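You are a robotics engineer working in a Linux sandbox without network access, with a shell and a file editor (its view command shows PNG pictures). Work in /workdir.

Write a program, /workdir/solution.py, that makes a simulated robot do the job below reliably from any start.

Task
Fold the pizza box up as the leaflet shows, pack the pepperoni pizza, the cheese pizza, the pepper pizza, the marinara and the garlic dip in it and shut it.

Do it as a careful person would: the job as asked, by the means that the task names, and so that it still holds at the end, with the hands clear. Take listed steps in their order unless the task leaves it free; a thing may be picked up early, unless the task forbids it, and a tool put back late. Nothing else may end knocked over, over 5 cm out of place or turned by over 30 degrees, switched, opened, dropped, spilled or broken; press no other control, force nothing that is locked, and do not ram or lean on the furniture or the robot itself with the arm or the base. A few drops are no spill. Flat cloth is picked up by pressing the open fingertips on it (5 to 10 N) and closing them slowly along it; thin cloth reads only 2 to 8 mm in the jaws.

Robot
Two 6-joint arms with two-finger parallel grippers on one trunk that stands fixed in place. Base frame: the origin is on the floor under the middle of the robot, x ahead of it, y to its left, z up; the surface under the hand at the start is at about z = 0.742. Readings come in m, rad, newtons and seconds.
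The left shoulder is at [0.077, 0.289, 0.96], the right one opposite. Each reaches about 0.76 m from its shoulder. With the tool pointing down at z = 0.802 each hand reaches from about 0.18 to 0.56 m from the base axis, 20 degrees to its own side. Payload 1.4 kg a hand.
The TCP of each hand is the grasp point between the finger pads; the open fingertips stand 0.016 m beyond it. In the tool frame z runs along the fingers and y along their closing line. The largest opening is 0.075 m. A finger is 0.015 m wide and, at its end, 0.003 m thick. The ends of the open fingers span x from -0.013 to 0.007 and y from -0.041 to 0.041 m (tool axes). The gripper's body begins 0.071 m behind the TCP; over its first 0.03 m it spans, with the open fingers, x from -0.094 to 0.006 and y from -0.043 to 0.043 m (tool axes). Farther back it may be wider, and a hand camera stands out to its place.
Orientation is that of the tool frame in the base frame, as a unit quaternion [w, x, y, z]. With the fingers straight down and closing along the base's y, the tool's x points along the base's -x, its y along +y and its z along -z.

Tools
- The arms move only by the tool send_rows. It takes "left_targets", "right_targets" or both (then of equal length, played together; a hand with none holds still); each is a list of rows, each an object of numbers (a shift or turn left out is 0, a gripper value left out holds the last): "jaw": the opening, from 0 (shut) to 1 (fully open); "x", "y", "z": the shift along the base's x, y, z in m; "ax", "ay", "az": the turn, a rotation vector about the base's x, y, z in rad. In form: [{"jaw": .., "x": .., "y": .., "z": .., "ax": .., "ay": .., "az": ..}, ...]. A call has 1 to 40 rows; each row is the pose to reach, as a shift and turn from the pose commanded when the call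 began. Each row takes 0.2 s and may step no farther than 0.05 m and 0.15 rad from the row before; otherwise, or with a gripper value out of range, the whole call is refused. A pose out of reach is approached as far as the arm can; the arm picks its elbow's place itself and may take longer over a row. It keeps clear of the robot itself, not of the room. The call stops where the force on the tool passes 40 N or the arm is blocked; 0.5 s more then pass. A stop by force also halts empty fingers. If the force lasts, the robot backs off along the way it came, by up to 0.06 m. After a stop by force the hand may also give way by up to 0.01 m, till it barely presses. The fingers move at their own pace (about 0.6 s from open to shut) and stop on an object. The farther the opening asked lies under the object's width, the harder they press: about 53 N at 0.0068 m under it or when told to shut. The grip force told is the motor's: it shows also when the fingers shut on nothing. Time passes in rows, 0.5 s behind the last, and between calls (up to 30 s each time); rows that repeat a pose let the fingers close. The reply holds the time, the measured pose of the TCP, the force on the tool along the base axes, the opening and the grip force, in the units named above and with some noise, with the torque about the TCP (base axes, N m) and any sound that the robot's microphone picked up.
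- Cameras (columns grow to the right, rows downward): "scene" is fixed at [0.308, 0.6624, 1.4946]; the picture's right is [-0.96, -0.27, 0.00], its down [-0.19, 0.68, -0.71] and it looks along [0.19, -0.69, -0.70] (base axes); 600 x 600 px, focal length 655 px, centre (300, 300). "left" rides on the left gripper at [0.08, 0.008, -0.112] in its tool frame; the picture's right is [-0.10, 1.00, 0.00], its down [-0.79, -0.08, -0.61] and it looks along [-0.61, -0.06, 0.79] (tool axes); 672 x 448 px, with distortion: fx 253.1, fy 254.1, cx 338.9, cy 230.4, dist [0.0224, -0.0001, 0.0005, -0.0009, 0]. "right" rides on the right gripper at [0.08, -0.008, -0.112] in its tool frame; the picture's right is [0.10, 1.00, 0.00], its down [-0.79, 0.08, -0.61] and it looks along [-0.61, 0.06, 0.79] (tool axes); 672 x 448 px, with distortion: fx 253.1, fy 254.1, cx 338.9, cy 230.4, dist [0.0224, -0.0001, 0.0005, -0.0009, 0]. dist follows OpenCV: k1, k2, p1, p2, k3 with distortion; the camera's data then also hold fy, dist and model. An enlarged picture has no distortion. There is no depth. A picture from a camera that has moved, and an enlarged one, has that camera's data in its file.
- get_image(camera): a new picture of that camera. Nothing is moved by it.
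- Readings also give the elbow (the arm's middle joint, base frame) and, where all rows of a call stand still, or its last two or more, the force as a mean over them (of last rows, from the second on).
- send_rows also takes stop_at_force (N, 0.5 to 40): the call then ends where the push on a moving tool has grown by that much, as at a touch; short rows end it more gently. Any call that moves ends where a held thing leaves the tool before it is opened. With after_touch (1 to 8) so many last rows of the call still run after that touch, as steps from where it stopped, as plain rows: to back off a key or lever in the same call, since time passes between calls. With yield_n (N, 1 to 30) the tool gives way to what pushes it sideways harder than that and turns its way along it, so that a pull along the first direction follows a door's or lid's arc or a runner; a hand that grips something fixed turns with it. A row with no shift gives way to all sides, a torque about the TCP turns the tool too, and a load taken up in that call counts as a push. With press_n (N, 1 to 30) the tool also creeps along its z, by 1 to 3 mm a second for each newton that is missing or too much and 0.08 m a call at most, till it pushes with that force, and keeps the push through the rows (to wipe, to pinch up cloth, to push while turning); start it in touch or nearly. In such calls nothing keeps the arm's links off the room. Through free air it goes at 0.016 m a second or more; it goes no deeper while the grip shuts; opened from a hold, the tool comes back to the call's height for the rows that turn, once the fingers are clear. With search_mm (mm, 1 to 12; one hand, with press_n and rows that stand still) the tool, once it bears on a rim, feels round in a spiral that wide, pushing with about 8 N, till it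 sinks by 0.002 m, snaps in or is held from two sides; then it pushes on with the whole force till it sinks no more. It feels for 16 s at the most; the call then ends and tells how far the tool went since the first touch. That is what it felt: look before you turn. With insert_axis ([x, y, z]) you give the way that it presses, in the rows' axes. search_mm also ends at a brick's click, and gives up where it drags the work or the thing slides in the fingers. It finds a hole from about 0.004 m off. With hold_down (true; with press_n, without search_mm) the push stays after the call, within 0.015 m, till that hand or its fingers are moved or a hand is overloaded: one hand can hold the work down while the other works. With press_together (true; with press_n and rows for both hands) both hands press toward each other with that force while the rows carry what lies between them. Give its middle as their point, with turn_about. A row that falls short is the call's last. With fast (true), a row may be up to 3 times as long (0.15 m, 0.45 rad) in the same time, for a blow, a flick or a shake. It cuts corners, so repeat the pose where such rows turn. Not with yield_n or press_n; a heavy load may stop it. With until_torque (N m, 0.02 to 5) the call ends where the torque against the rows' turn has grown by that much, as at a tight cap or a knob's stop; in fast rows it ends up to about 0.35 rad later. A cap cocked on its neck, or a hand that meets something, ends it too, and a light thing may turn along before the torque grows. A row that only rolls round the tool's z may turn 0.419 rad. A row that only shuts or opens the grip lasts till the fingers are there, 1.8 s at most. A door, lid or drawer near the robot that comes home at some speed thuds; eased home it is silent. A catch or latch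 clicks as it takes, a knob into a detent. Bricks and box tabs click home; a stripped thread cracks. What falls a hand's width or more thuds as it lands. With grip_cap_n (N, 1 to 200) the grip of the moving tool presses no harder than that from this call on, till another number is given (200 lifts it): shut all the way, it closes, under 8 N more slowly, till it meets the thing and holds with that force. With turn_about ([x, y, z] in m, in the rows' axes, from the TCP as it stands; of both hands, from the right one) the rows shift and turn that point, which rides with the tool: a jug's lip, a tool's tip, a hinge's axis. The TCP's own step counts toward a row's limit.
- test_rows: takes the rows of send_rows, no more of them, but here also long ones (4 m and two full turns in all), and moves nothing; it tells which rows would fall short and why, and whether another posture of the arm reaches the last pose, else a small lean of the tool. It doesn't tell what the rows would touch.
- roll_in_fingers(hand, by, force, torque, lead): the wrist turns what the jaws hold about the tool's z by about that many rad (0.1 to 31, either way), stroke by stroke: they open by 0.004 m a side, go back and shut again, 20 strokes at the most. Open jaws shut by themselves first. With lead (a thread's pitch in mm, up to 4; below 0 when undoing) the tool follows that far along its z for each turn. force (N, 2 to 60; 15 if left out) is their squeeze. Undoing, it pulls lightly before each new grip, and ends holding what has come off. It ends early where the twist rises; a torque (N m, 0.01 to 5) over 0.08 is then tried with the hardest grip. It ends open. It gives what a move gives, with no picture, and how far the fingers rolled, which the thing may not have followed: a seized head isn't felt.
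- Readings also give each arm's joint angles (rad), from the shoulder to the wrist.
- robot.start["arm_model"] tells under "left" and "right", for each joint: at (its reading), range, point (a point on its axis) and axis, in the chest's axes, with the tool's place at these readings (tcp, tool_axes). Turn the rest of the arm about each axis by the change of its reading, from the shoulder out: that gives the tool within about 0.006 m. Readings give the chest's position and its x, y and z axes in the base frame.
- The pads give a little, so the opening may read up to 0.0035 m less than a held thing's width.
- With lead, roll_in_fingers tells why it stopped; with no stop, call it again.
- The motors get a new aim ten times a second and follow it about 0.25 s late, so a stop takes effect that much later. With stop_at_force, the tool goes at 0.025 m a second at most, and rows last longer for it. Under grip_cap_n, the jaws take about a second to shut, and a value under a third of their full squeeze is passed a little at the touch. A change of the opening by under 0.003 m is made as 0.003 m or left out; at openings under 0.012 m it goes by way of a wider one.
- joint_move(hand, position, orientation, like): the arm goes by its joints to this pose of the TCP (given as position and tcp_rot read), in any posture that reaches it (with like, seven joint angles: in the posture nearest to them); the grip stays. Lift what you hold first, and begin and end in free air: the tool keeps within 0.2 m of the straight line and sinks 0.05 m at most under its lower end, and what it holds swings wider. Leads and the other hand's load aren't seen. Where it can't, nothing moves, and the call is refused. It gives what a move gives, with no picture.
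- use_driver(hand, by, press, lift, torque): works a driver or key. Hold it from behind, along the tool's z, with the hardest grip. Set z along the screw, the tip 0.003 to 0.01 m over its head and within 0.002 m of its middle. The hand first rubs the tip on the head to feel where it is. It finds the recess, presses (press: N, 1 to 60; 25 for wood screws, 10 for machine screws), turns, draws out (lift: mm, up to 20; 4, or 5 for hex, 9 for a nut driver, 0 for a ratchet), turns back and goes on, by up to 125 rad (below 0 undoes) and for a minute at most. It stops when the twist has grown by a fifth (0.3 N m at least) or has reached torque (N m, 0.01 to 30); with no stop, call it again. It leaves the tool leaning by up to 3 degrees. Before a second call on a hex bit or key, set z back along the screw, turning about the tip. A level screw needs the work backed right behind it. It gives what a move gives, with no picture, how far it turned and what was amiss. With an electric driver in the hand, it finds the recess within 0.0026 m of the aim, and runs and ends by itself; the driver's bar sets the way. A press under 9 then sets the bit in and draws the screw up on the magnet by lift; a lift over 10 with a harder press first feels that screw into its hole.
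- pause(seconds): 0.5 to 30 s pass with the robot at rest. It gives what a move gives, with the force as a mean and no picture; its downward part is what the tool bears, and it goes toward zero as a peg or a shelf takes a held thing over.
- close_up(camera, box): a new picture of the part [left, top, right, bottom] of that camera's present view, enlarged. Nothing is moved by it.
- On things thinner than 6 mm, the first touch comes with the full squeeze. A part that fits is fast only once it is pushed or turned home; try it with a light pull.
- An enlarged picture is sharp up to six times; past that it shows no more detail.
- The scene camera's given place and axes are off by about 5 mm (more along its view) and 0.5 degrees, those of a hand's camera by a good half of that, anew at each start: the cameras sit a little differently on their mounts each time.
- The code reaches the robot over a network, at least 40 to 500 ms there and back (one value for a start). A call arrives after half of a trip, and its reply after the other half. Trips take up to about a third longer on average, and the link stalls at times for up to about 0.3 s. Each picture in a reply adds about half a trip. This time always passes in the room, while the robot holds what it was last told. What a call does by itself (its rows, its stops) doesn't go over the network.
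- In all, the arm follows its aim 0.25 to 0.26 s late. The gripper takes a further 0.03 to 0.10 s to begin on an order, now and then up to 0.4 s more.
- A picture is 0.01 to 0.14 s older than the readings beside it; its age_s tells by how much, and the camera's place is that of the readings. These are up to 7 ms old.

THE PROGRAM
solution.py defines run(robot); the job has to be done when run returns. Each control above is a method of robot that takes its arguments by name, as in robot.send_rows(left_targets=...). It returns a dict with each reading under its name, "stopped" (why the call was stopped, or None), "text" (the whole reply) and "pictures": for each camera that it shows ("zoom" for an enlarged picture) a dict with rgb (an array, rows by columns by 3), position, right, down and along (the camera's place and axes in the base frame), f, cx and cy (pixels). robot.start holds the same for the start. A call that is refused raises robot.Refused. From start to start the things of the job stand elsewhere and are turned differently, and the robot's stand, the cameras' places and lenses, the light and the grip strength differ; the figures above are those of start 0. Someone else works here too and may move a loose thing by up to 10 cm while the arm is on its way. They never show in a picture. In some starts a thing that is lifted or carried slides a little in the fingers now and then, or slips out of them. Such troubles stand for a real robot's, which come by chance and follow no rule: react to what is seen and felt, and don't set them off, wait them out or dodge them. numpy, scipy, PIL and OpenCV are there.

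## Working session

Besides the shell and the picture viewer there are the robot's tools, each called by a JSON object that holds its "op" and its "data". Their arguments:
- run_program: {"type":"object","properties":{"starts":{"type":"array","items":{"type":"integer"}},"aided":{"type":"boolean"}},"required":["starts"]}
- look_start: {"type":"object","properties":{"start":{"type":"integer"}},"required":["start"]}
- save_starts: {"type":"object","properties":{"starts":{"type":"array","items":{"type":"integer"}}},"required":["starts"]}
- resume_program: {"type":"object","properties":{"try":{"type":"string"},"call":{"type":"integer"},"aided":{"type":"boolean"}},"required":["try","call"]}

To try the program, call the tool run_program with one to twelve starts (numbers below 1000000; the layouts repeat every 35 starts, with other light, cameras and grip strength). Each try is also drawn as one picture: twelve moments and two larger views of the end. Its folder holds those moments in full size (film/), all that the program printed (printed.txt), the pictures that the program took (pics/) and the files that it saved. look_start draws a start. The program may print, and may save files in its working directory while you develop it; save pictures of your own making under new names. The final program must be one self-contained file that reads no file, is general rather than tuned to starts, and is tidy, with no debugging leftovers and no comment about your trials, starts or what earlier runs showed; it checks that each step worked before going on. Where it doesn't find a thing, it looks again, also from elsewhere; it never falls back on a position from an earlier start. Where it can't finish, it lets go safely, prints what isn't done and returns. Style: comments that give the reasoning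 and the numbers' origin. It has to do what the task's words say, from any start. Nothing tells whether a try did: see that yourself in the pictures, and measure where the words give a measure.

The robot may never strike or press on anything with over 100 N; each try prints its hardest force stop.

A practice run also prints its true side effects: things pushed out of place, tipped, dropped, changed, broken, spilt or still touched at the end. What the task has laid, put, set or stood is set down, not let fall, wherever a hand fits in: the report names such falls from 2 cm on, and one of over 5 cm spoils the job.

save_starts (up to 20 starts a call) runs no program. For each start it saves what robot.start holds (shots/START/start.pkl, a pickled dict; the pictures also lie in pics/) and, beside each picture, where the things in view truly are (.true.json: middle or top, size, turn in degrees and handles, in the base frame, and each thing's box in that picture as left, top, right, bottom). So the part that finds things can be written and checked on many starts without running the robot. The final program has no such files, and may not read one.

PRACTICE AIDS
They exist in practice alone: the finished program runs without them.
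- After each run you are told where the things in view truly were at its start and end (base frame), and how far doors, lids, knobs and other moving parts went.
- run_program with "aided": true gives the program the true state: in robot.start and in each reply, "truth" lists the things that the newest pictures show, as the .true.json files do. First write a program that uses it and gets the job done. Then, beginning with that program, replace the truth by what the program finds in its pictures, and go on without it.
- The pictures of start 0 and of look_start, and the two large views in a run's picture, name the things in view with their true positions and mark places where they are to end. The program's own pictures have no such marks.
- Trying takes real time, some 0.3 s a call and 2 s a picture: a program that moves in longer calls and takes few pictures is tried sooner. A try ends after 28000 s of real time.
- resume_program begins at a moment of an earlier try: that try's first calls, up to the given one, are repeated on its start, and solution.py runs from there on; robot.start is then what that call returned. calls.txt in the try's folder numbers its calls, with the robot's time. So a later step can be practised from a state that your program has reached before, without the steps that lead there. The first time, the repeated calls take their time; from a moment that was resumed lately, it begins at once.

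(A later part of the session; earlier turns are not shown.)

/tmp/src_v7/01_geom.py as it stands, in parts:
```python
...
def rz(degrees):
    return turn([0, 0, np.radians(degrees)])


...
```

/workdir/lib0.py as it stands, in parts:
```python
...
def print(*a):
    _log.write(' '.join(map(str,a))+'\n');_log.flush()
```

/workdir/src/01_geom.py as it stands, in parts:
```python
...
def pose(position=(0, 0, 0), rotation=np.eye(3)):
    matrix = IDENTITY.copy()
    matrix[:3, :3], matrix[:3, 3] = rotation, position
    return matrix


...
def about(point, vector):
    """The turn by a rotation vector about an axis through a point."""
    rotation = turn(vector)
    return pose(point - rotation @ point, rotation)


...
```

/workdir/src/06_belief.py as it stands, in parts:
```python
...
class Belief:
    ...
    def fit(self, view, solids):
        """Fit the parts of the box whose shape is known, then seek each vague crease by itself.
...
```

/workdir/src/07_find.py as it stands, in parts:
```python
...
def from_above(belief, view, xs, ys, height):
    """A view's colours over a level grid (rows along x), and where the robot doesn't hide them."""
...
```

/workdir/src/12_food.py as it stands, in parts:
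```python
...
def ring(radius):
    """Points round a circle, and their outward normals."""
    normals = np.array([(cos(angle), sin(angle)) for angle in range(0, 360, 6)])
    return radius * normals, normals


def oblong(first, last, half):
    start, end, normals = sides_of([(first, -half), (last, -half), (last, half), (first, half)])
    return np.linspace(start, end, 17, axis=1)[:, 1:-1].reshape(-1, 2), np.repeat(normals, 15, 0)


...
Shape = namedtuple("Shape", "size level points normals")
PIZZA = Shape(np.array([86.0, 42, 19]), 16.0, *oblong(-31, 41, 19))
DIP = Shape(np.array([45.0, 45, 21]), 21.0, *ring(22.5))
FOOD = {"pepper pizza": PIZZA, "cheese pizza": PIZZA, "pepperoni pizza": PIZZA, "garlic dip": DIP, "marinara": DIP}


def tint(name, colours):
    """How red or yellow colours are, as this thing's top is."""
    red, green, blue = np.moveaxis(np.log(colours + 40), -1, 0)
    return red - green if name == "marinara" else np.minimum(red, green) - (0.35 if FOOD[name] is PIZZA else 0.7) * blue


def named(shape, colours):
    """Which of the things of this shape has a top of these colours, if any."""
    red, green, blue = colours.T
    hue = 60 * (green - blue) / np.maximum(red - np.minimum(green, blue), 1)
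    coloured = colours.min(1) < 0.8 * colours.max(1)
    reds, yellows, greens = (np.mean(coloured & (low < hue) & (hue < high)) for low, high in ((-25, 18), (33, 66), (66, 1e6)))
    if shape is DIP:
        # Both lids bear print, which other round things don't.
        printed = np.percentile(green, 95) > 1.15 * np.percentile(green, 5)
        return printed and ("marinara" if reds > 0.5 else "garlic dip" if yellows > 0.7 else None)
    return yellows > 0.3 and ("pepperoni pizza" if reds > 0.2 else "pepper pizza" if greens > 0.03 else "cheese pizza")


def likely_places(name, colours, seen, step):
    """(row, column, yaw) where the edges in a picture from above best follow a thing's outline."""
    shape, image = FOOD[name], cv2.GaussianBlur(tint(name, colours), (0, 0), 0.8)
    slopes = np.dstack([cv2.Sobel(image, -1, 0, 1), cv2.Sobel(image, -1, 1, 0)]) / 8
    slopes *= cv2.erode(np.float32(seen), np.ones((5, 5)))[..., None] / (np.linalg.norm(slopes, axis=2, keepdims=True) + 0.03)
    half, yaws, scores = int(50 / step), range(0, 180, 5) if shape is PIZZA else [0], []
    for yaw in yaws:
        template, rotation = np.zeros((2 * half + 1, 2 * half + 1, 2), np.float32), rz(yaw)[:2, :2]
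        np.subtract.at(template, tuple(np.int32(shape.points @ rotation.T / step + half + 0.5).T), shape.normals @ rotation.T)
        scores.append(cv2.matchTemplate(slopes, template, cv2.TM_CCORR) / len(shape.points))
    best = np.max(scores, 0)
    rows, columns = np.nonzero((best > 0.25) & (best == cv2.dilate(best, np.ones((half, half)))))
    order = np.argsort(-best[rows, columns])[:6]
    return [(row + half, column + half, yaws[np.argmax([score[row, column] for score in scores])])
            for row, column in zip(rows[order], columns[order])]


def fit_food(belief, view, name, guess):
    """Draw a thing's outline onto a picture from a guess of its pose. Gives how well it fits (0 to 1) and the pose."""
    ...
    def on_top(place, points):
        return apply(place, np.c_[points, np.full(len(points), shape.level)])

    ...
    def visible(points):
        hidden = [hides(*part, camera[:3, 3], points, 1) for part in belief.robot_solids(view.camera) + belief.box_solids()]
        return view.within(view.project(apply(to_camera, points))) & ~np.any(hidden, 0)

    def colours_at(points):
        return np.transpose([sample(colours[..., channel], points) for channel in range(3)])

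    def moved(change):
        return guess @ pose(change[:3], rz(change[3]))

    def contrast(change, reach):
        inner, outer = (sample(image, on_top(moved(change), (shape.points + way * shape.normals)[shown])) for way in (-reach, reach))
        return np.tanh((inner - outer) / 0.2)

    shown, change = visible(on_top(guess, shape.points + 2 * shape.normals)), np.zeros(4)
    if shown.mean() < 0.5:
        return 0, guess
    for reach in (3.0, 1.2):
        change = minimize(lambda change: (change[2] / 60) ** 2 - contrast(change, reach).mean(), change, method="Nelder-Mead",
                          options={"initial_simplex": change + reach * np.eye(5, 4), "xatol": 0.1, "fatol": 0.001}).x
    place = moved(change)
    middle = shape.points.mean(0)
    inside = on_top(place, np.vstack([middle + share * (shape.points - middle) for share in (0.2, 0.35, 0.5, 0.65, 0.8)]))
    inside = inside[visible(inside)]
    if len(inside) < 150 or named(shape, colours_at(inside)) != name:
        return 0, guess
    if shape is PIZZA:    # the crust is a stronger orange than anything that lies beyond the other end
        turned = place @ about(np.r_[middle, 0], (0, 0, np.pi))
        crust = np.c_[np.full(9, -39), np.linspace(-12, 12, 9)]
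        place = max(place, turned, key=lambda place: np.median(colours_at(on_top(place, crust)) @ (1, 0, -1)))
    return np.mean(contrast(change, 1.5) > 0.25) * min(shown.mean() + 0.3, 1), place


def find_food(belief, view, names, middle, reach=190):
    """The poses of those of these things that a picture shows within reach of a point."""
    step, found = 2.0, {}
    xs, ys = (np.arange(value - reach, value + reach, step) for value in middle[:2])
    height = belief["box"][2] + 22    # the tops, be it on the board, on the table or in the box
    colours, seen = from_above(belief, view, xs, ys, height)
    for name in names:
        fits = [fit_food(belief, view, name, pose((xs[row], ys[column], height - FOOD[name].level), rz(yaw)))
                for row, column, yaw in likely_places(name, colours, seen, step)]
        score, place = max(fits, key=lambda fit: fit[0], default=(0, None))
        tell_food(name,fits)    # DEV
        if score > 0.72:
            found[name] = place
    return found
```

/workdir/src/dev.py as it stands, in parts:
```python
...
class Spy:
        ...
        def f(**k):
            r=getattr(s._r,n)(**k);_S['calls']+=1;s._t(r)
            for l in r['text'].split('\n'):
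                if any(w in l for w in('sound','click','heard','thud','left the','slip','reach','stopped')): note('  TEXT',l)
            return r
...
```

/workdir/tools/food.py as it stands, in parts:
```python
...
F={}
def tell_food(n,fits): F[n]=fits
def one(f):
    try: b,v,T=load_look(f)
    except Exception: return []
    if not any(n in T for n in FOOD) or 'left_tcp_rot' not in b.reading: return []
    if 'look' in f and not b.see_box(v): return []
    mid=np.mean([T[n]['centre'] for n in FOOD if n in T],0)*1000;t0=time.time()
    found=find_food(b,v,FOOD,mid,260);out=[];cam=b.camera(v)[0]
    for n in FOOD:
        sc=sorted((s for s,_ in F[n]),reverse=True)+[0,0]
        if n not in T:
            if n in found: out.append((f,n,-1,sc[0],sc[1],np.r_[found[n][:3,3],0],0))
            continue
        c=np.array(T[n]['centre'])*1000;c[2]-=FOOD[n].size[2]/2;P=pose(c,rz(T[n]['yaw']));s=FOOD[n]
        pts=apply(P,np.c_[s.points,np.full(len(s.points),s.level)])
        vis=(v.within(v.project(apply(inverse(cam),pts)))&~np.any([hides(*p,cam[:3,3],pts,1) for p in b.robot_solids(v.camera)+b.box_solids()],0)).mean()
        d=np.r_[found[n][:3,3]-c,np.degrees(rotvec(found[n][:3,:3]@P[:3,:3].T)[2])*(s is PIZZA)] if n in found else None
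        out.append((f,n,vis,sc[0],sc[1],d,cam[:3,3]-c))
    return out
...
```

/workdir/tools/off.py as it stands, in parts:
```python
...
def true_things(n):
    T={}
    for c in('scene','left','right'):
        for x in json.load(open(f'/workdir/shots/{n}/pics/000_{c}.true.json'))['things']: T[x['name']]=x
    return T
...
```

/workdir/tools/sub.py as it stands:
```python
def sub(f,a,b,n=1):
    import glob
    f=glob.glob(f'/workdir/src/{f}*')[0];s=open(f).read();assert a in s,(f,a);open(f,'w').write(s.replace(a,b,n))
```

View /workdir/v/m.png

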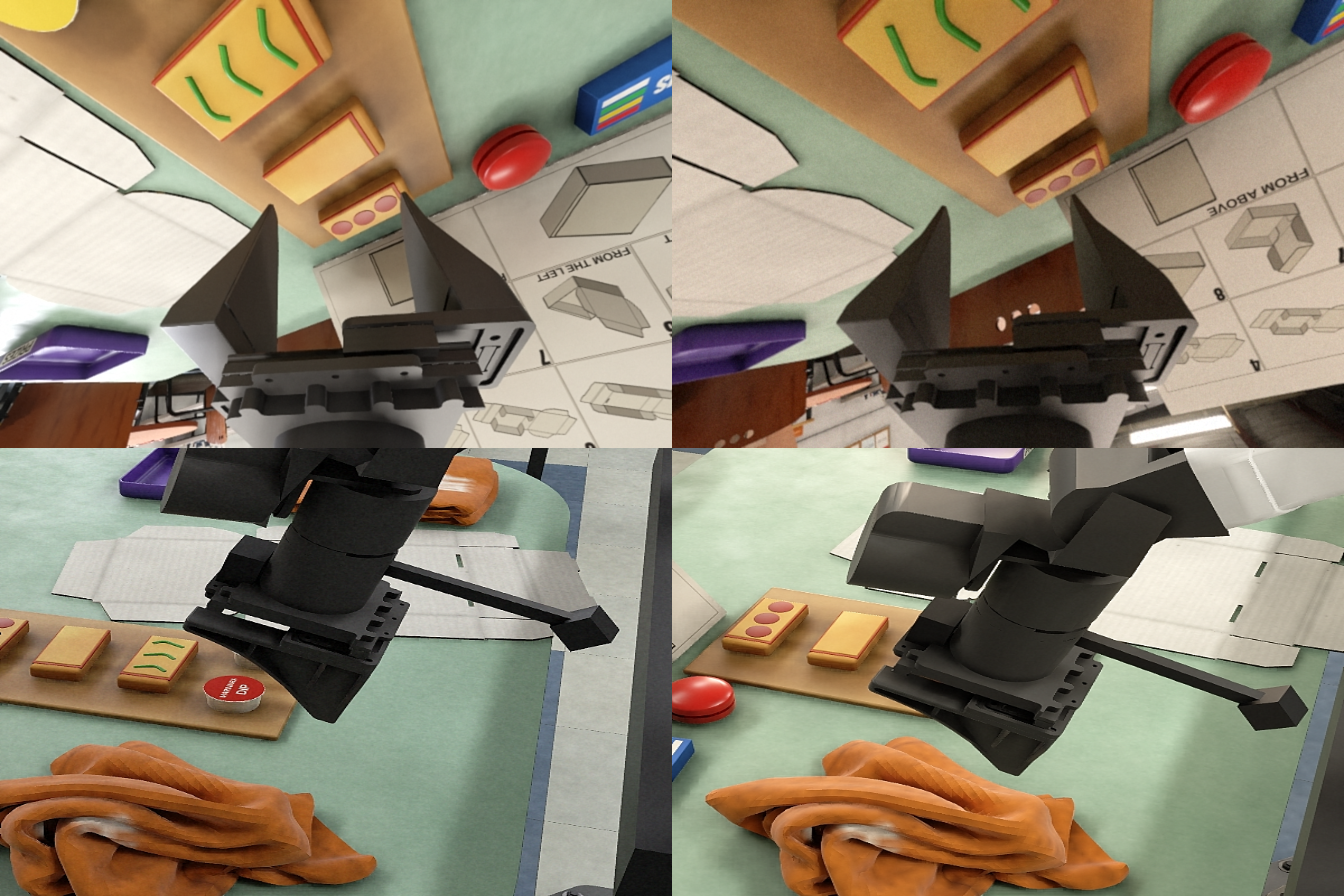

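```bash
cd /workdir && cat > /tmp/e.py <<'E'
exec(open('/workdir/tools/sub.py').read())
sub('12','16.0, *oblong(-31, 41, 19))','16.0, *oblong(-32.5, 41.5, 19.4))')
s=open('src/12_food.py').read()
a=s.index('def tint');b=s.index('def likely_places')
s=s[:a]+'''def tint(name, colours):
    """How red or yellow colours are, as this thing's top is."""
    if name == "marinara":
        return (colours[..., 0] - colours[..., 1]) / 200
    red, green, blue = np.moveaxis(np.log(colours + 40), -1, 0)
    return np.minimum(red, green) - (0.35 if FOOD[name] is PIZZA else 0.7) * blue


def named(shape, colours, border):
    """Which of the things of this shape, if any, has these colours along a line over its top, and this one at its border."""
    red, green, blue = border
    hue = 60 * (green - blue) / max(red - min(green, blue), 1)
    if blue > 0.85 * red:
        return None
    if shape is DIP:
        # Both lids bear print, which other round things don't.
        F['rough']=np.abs(np.diff(colours[:, 1], 2)).mean()/red,hue,blue/red    # DEV
        printed = np.abs(np.diff(colours[:, 1], 2)).mean() > 0.02 * red
        return printed and ("marinara" if -20 < hue < 15 else "garlic dip" if 35 < hue < 70 else None)
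    greener = np.log((colours[:, 1] + 10) / (colours[:, 0] + 10) * (red + 10) / (green + 10))
    F['rough']=np.mean(greener < -0.1),np.mean(greener > 0.1),hue    # DEV
    return 25 < hue < 70 and ("pepperoni pizza" if np.mean(greener < -0.1) > 0.3
                              else "pepper pizza" if np.mean(greener > 0.1) > 0.05 else "cheese pizza")


'''+s[b:]
a=s.index('    middle = shape.points.mean(0)')
s=s[:a]+'''    middle = shape.points.mean(0)
    *inside, border = (on_top(place, middle + share * (shape.points - middle)) for share in (0.2, 0.35, 0.5, 0.65, 0.85))
    inside, border = (points[visible(points)] for points in (np.vstack(inside), border))
    if len(inside) < 140 or len(border) < 35 or named(shape, colours_at(inside), np.median(colours_at(border), 0)) != name:
        return 0, guess
    if shape is PIZZA:    # the crust is plainly more orange than card or table, though hardly more than the board
        turned = place @ about(np.r_[middle, 0], (0, 0, np.pi))
        here, there = (np.median(colours_at(on_top(end, [(-39, y) for y in range(-12, 13, 3)])) @ (1, 0, -1)) for end in (place, turned))
        place = turned if there > 2 * max(here, 30) else place
    F.setdefault('all',[]).append((name,np.tanh(2 * contrast(change, 1.5)).mean(),F['rough'],place[:3,3]))    # DEV
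    return np.tanh(2 * contrast(change, 1.5)).mean(), place


def find_food(belief, view, expected, middle, reach=190):
    """The poses of those things that a picture shows within reach of a point, given the way that each is expected to point."""
    step, found = 2.0, {}
    xs, ys = (np.arange(value - reach, value + reach, step) for value in middle[:2])
    height = belief["box"][2] + 22    # the tops, be it on the board, on the table or in the box
    colours, seen = from_above(belief, view, xs, ys, height)
    for name, way in expected.items():
        fits = [fit_food(belief, view, name, pose((xs[row], ys[column], height - FOOD[name].level), rz(yaw + 180 * (rz(yaw)[:, 0] @ way < 0))))
                for row, column, yaw in likely_places(name, colours, seen, step)]
        score, place = max(fits, key=lambda fit: fit[0], default=(0, None))
        tell_food(name,fits)    # DEV
        if score > WELL_SEEN:
            found[name] = place
    return found
'''
s=s.replace("if shown.mean() < 0.5:","if shown.mean() < 0.6:").replace('''"marinara": DIP}
''','''"marinara": DIP}
WELL_SEEN = 0.7    # true outlines score 0.8 to 1, chance ones under 0.6
''')
open('src/12_food.py','w').write(s)
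s=open('tools/food.py').read()
s=s.replace("found=find_food(b,v,FOOD,mid,260)","F['all']=[];found=find_food(b,v,dict.fromkeys(FOOD,(0,-1,0)),mid,260)\n    if '-r' in sys.argv:\n        for n,sc,r,p in F['all']:\n            if sc>.55 and os.environ['N'] in n: print(f[9:-4],n,'%.2f'%sc,np.round(r,3).tolist(),n in T and np.linalg.norm(p-1000*np.array(T[n]['centre']))<30)\n    pass")
open('tools/food.py','w').write(s)
E
python3 /tmp/e.py; N=marinara python3 tools/food.py -r 'runs/074_start*/food*' | head -70
```

```text
start16/food_021_left marinara 0.96 [0.054999999701976776, 6.245999813079834, 0.11800000071525574] True
start16/food_023_left marinara 0.96 [0.13199999928474426, 5.236999988555908, 0.0989999994635582] True
start16/food_025_left marinara 0.73 [0.04399999976158142, 7.880000114440918, 0.5550000071525574] True
start5/food_027_left marinara 0.96 [0.15299999713897705, 3.3949999809265137, 0.1120000034570694] True
start5/food_029_scene marinara 0.96 [0.08900000154972076, 3.694999933242798, 0.18400000035762787] True
start0/food_021_left marinara 0.96 [0.05000000074505806, 5.366000175476074, 0.12999999523162842] True
start0/food_023_left marinara 0.96 [0.12099999934434891, 4.803999900817871, 0.11900000274181366] True
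start0/food_025_left marinara 0.94 [0.07800000160932541, 4.570000171661377, 0.25600001215934753] True
start5/food_021_left marinara 0.92 [0.035999998450279236, 5.670000076293945, 0.3190000057220459] True
start5/food_023_left marinara 0.96 [0.08500000089406967, 3.680000066757202, 0.07100000232458115] True
start7/food_022_left marinara 0.95 [0.04800000041723251, 5.052000045776367, 0.12700000405311584] True
start7/food_024_left marinara 0.96 [0.11100000143051147, 5.02400016784668, 0.1289999932050705] True
start7/food_026_left marinara 0.96 [0.10000000149011612, 4.164999961853027, 0.06700000166893005] True
074_0/food_021_left pepper pizza vis 1.00 s 0.43/0.00 None [-128.   88.  286.]
074_0/food_023_left pepper pizza vis 1.00 s 0.55/0.50 None [-53. -15. 201.]
074_0/food_027_left pepper pizza vis 0.87 s 0.50/0.00 None [-30.  50. 165.]
074_0/food_027_left cheese pizza vis 1.00 s 0.56/0.44 None [-104.   54.  165.]
074_0/food_027_left pepperoni pizza vis 0.90 s 0.47/0.00 None [-177.   59.  165.]
074_0/food_029_scene pepperoni pizza vis 1.00 s 0.48/0.00 None [-287.  645.  750.]
074_16/food_021_left pepper pizza vis 1.00 s 0.44/0.00 None [-148.   84.  289.]
074_16/food_023_left pepper pizza vis 1.00 s 0.54/0.50 None [-70. -12. 198.]
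074_16/food_027_left pepper pizza vis 1.00 s 0.49/0.12 None [-46.  55. 166.]
074_16/food_029_scene pepperoni pizza vis 1.00 s 0.49/0.10 None [-395.  711.  728.]
074_5/food_021_left garlic dip vis 1.00 s 0.00/0.00 None [-146.   87.  290.]
074_5/food_027_left pepper pizza vis 0.98 s 0.58/0.00 None [-83.  48. 195.]
074_5/food_027_left cheese pizza vis 0.77 s 0.86/0.44 [ -0.1  -6.4  -0.2 179.7] [-157.   46.  195.]
074_7/food_022_left pepper pizza vis 1.00 s 0.90/0.25 [10.2  1.  -1.5 -0.4] [-164.   40.  277.]
074_7/food_022_left cheese pizza vis 1.00 s 0.87/0.33 [12.4  1.2 -2.4 -1. ] [-238.   46.  277.]
074_7/food_022_left pepperoni pizza vis 1.00 s 0.37/0.00 None [-311.   51.  277.]
074_7/food_022_left garlic dip vis 1.00 s 0.95/0.00 [10.2  1.3 -2.   0. ] [-89.  75. 277.]
074_7/food_022_left marinara vis 1.00 s 0.95/0.00 [10.9  1.5 -4.8  0. ] [-95.  -5. 277.]
074_7/food_024_left pepper pizza vis 0.95 s 0.50/0.00 None [-14.  29. 205.]
074_7/food_024_left cheese pizza vis 1.00 s 0.93/0.00 [11.2  6.2  0.9  0. ] [-88.  35. 205.]
074_7/food_024_left garlic dip vis 0.67 s 0.96/0.00 [10.7  3.7 -2.6  0. ] [ 61.  64. 205.]
074_7/food_024_left marinara vis 1.00 s 0.96/0.00 [ 9.8  4.6 -2.4  0. ] [ 55. -16. 205.]
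074_7/food_026_left pepper pizza vis 0.73 s 0.71/0.31 [ 11.7 -13.6  -4.   -0.3] [-139.   27.  176.]
074_7/food_026_left garlic dip vis 0.85 s 0.96/0.00 [ 9.8  1.9 -2.3  0. ] [-64.  62. 176.]
074_7/food_026_left marinara vis 0.90 s 0.96/0.00 [10.   2.1 -2.8  0. ] [-70. -18. 176.]
074_7/food_028_left cheese pizza vis 1.00 s 0.94/0.42 [10.4  4.9  0.2 -0.9] [-119.   22.  134.]
074_7/food_028_left pepperoni pizza vis 1.00 s 0.72/0.00 [11.   4.7  0.5 -1.2] [-192.   27.  134.]
074_7/food_030_scene cheese pizza vis 0.92 s 0.95/0.49 [11.9  0.8 -4.9 -0.3] [-435.  847. 1174.]
074_7/food_030_scene pepperoni pizza vis 1.00 s 0.49/0.36 None [-508.  852. 1174.]
100 found 36
```

```bash
cd /workdir && cat > /tmp/e.py <<'E'
exec(open('/workdir/tools/sub.py').read())
sub('12','def likely_places(name, colours, seen, step):','def likely_places(name, way, colours, seen, step):')
sub('12','range(0, 180, 5) if shape','way + np.arange(-90, 90, 5) if shape')
sub('12','rz(yaw + 180 * (rz(yaw)[:, 0] @ way < 0))','rz(yaw)')
sub('12','likely_places(name, colours, seen, step)]','likely_places(name, way, colours, seen, step)]')
s=open('tools/food.py').read().replace('(0,-1,0)','-90').replace("np.round(r,3).tolist()","' '.join('%.3f'%x for x in r)");open('tools/food.py','w').write(s)
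E
python3 /tmp/e.py; python3 tools/food.py -v 'runs/074_start[017]*/food*' | grep -v 'dip\|marin'| head -70;  N=garlic python3 tools/food.py -r 'runs/074_start*/food*' | grep ^start
```

```text
074_0/food_021_left pepper pizza vis 1.00 s 0.91/0.40 [ 0.2 -2.1 -0.3 -0.2] [-128.   88.  286.]
074_0/food_021_left cheese pizza vis 1.00 s 0.88/0.44 [ 0.8 -3.5 -0.8 -0.5] [-202.   92.  286.]
074_0/food_023_left pepper pizza vis 1.00 s 0.95/0.55 [ 2.2 -1.5 -0.5  0.1] [-53. -15. 201.]
074_0/food_023_left cheese pizza vis 0.88 s 0.93/0.00 [ 2.4 -2.4 -0.2 -0. ] [-127.  -11.  201.]
074_0/food_027_left pepper pizza vis 0.87 s 0.95/0.00 [ 3.1  1.  -1.   0.1] [-30.  50. 165.]
074_0/food_027_left cheese pizza vis 1.00 s 0.93/0.56 [ 3.3  0.5 -0.1 -0.3] [-104.   54.  165.]
074_0/food_027_left pepperoni pizza vis 0.90 s 0.89/0.00 [  3.   -7.8   1.5 179.6] [-177.   59.  165.]
074_0/food_029_scene pepperoni pizza vis 1.00 s 0.87/0.00 [ 2.3 -3.3 -1.3 -0.3] [-287.  645.  750.]
074_16/food_021_left pepper pizza vis 1.00 s 0.91/0.44 [ 1.3 -2.  -0.9 -0.4] [-148.   84.  289.]
074_16/food_021_left cheese pizza vis 1.00 s 0.88/0.46 [ 2.7 -2.7 -2.8 -0.6] [-222.   84.  289.]
074_16/food_023_left pepper pizza vis 1.00 s 0.95/0.54 [ 3.5 -0.1 -0.6 -0.4] [-70. -12. 198.]
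074_16/food_027_left pepper pizza vis 1.00 s 0.95/0.51 [ 5.6  2.6 -1.  -0.3] [-46.  55. 166.]
074_16/food_027_left cheese pizza vis 1.00 s 0.93/0.60 [ 6.3  3.1 -1.  -0.3] [-120.   55.  166.]
074_16/food_029_scene pepperoni pizza vis 1.00 s 0.79/0.00 [ 8.4 -0.3 -0.2 -0.2] [-395.  711.  728.]
074_7/food_022_left pepper pizza vis 1.00 s 0.90/0.00 [10.2  1.  -1.5 -0.4] [-164.   40.  277.]
074_7/food_022_left cheese pizza vis 1.00 s 0.87/0.67 [12.4  1.2 -2.4 -1. ] [-238.   46.  277.]
074_7/food_022_left pepperoni pizza vis 1.00 s 0.00/0.00 None [-311.   51.  277.]
074_7/food_024_left pepper pizza vis 0.95 s 0.95/0.00 [11.   4.8 -0.1  0.3] [-14.  29. 205.]
074_7/food_024_left cheese pizza vis 1.00 s 0.94/0.51 [11.2  6.2  1.3  0. ] [-88.  35. 205.]
074_7/food_026_left pepper pizza vis 0.73 s 0.94/0.37 [10.1  2.1 -1.1 -0.6] [-139.   27.  176.]
074_7/food_028_left cheese pizza vis 1.00 s 0.94/0.51 [10.3  5.   0.2 -0.9] [-119.   22.  134.]
074_7/food_030_scene cheese pizza vis 0.92 s 0.95/0.51 [11.8  0.9 -4.6 -0.2] [-435.  847. 1174.]
074_7/food_030_scene pepperoni pizza vis 1.00 s 0.89/0.00 [11.4  3.7 -0.6 -0.4] [-508.  852. 1174.]
75 found 37
start16/food_021_left garlic dip 0.92 0.036 48.947 0.372 True
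start5/food_023_left garlic dip 0.96 0.064 50.389 0.272 True
start7/food_022_left garlic dip 0.95 0.027 47.186 0.251 True
start7/food_024_left garlic dip 0.96 0.080 47.111 0.231 True
start7/food_026_left garlic dip 0.96 0.068 46.444 0.226 True
start0/food_021_left garlic dip 0.92 0.031 49.421 0.416 True
start16/food_023_left garlic dip 0.96 0.120 49.293 0.349 True
start5/food_027_left garlic dip 0.96 0.075 49.819 0.244 True
```

```bash
cd /workdir && cat > /tmp/e.py <<'E'
exec(open('/workdir/tools/sub.py').read())
sub('12','ring(22.5)','ring(22.2)')
sub('12','''        here, there = (np.median(colours_at(on_top(end, [(-39, y) for y in range(-12, 13, 3)])) @ (1, 0, -1)) for end in (place, turned))
        place = turned if there > 2 * max(here, 30) else place
''','''        ends = [on_top(way, [(-39, y) for y in range(-12, 13, 3)]) for way in (place, turned)]
        here, there = (np.median(colours_at(end) @ (1, 0, -1)) for end in ends)
        place = turned if there > 2 * max(here, 30) and visible(ends[0]).all() else place
''')
sub('12','> 0.02 * red','> 0.000 * red')
E
python3 /tmp/e.py; N=marin python3 tools/food.py -r 'runs/074_start*/food*' 'runs/072_start2/look_0*' | grep False; sed -i 's/> 0.000 \* red/> 0.02 * red/' src/12_food.py
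```

```text
start2/look_016_right marinara 0.62 0.004 5.366 0.316 False
start2/look_016_right marinara 0.57 0.013 6.445 0.176 False
start2/look_021_right marinara 0.64 0.012 5.987 0.158 False
start2/look_021_right marinara 0.67 0.006 6.724 0.337 False
start2/look_032_right marinara 0.64 0.012 5.931 0.169 False
start2/look_032_right marinara 0.63 0.005 5.296 0.311 False
start2/look_061_right marinara 0.57 0.013 6.521 0.172 False
start2/look_061_right marinara 0.61 0.004 5.737 0.260 False
start2/look_099_right marinara 0.59 0.010 6.029 0.147 False
start0/food_027_left marinara 0.70 0.011 3.965 0.177 False
start0/food_027_left marinara 0.85 0.007 4.971 0.293 False
start5/food_027_left marinara 0.69 0.012 3.827 0.149 False
start5/food_027_left marinara 0.84 0.008 3.795 0.263 False
start2/look_000_scene marinara 0.61 0.005 4.465 0.189 False
start2/look_043_right marinara 0.60 0.012 6.210 0.170 False
start2/look_043_right marinara 0.57 0.005 5.787 0.279 False
start2/look_054_right marinara 0.64 0.003 5.211 0.248 False
start2/look_054_right marinara 0.57 0.010 6.777 0.188 False
start0/food_029_scene marinara 0.79 0.010 6.014 0.298 False
start16/food_027_left marinara 0.73 0.015 5.939 0.151 False
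start16/food_027_left marinara 0.88 0.008 6.564 0.267 False
start16/food_029_scene marinara 0.66 0.006 7.842 0.275 False
start7/food_028_left marinara 0.67 0.019 4.588 0.126 False
start7/food_030_scene marinara 0.62 0.007 4.140 0.186 False
```

```bash
cd /workdir && cat > /tmp/a.py <<'E'
exec(open('/workdir/tools/off.py').read())
for n in range(20):
    T=true_things(n)
    print(n,' '.join(f"{k[:7]}({T[k]['centre'][0]*1000:.0f},{T[k]['centre'][1]*1000:.0f},{T[k]['yaw']:.0f})" for k in ['pepperoni pizza','pepper pizza','marinara','garlic dip'] if k in T), set(FOOD)-set(T) or '')
print(list(T))
E
python3 /tmp/a.py; cat src/10_front.py | sed -n 1,200p | grep -n "clutter\|lane"
```

```text
0 peppero(594,25,-93) pepper (447,34,-94) marinar(377,79,-94) garlic (372,-1,-94) 
1 peppero(556,120,-90) pepper (408,122,-91) marinar(337,164,-91) garlic (335,84,-91) 
2 peppero(572,89,-84) pepper (425,76,-86) marinar(350,110,-85) garlic (356,31,-85) 
3 peppero(594,150,-93) pepper (447,160,-94) marinar(378,204,-94) garlic (372,125,-94) 
4 peppero(569,97,-85) pepper (421,86,-86) marinar(346,120,-86) garlic (352,40,-86) 
5 peppero(661,173,-87) pepper (513,168,-88) marinar(440,206,-88) garlic (443,126,-88) 
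6 peppero(534,157,-84) pepper (387,144,-85) marinar(311,178,-85) garlic (318,98,-85) 
7 peppero(659,75,-93) pepper (512,86,-94) marinar(443,131,-94) garlic (437,51,-94) 
8 peppero(534,52,-91) pepper (386,56,-92) marinar(315,98,-91) garlic (313,18,-91) 
9 peppero(621,171,-84) pepper (474,156,-85) marinar(398,189,-84) garlic (406,109,-84) 
10 peppero(582,80,-96) pepper (435,96,-97) marinar(368,144,-96) garlic (359,65,-96) 
11 peppero(570,160,-91) pepper (422,164,-92) marinar(351,206,-92) garlic (349,126,-92) 
12 peppero(585,218,-84) pepper (437,204,-85) marinar(362,237,-85) garlic (369,157,-85) 
13 peppero(632,144,-91) pepper (484,148,-92) marinar(413,190,-91) garlic (411,110,-91) 
14 peppero(571,135,-86) pepper (423,128,-88) marinar(349,164,-87) garlic (353,84,-87) 
15 peppero(610,110,-83) pepper (463,94,-84) marinar(387,126,-84) garlic (396,46,-84) 
16 peppero(617,126,-89) pepper (469,126,-90) marinar(396,165,-90) garlic (397,85,-90) 
17 peppero(644,163,-89) pepper (496,161,-90) marinar(423,200,-89) garlic (424,120,-89) 
18 peppero(594,42,-90) pepper (446,43,-91) marinar(374,83,-90) garlic (374,3,-90) 
19 peppero(563,230,-88) pepper (415,227,-89) marinar(342,266,-89) garlic (344,186,-89) 
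['pizza box', 'pepperoni pizza', 'pizza box inside', 'cheese pizza', 'pepper pizza', 'marinara', 'garlic dip', 'pizza box inner wall', 'pizza box wall top', 'pizza box front wall', 'pizza box right front ear', 'pizza box left front ear', 'pizza box right side', 'pizza box left side', 'folded orange t-shirt', 'wooden serving board']
```

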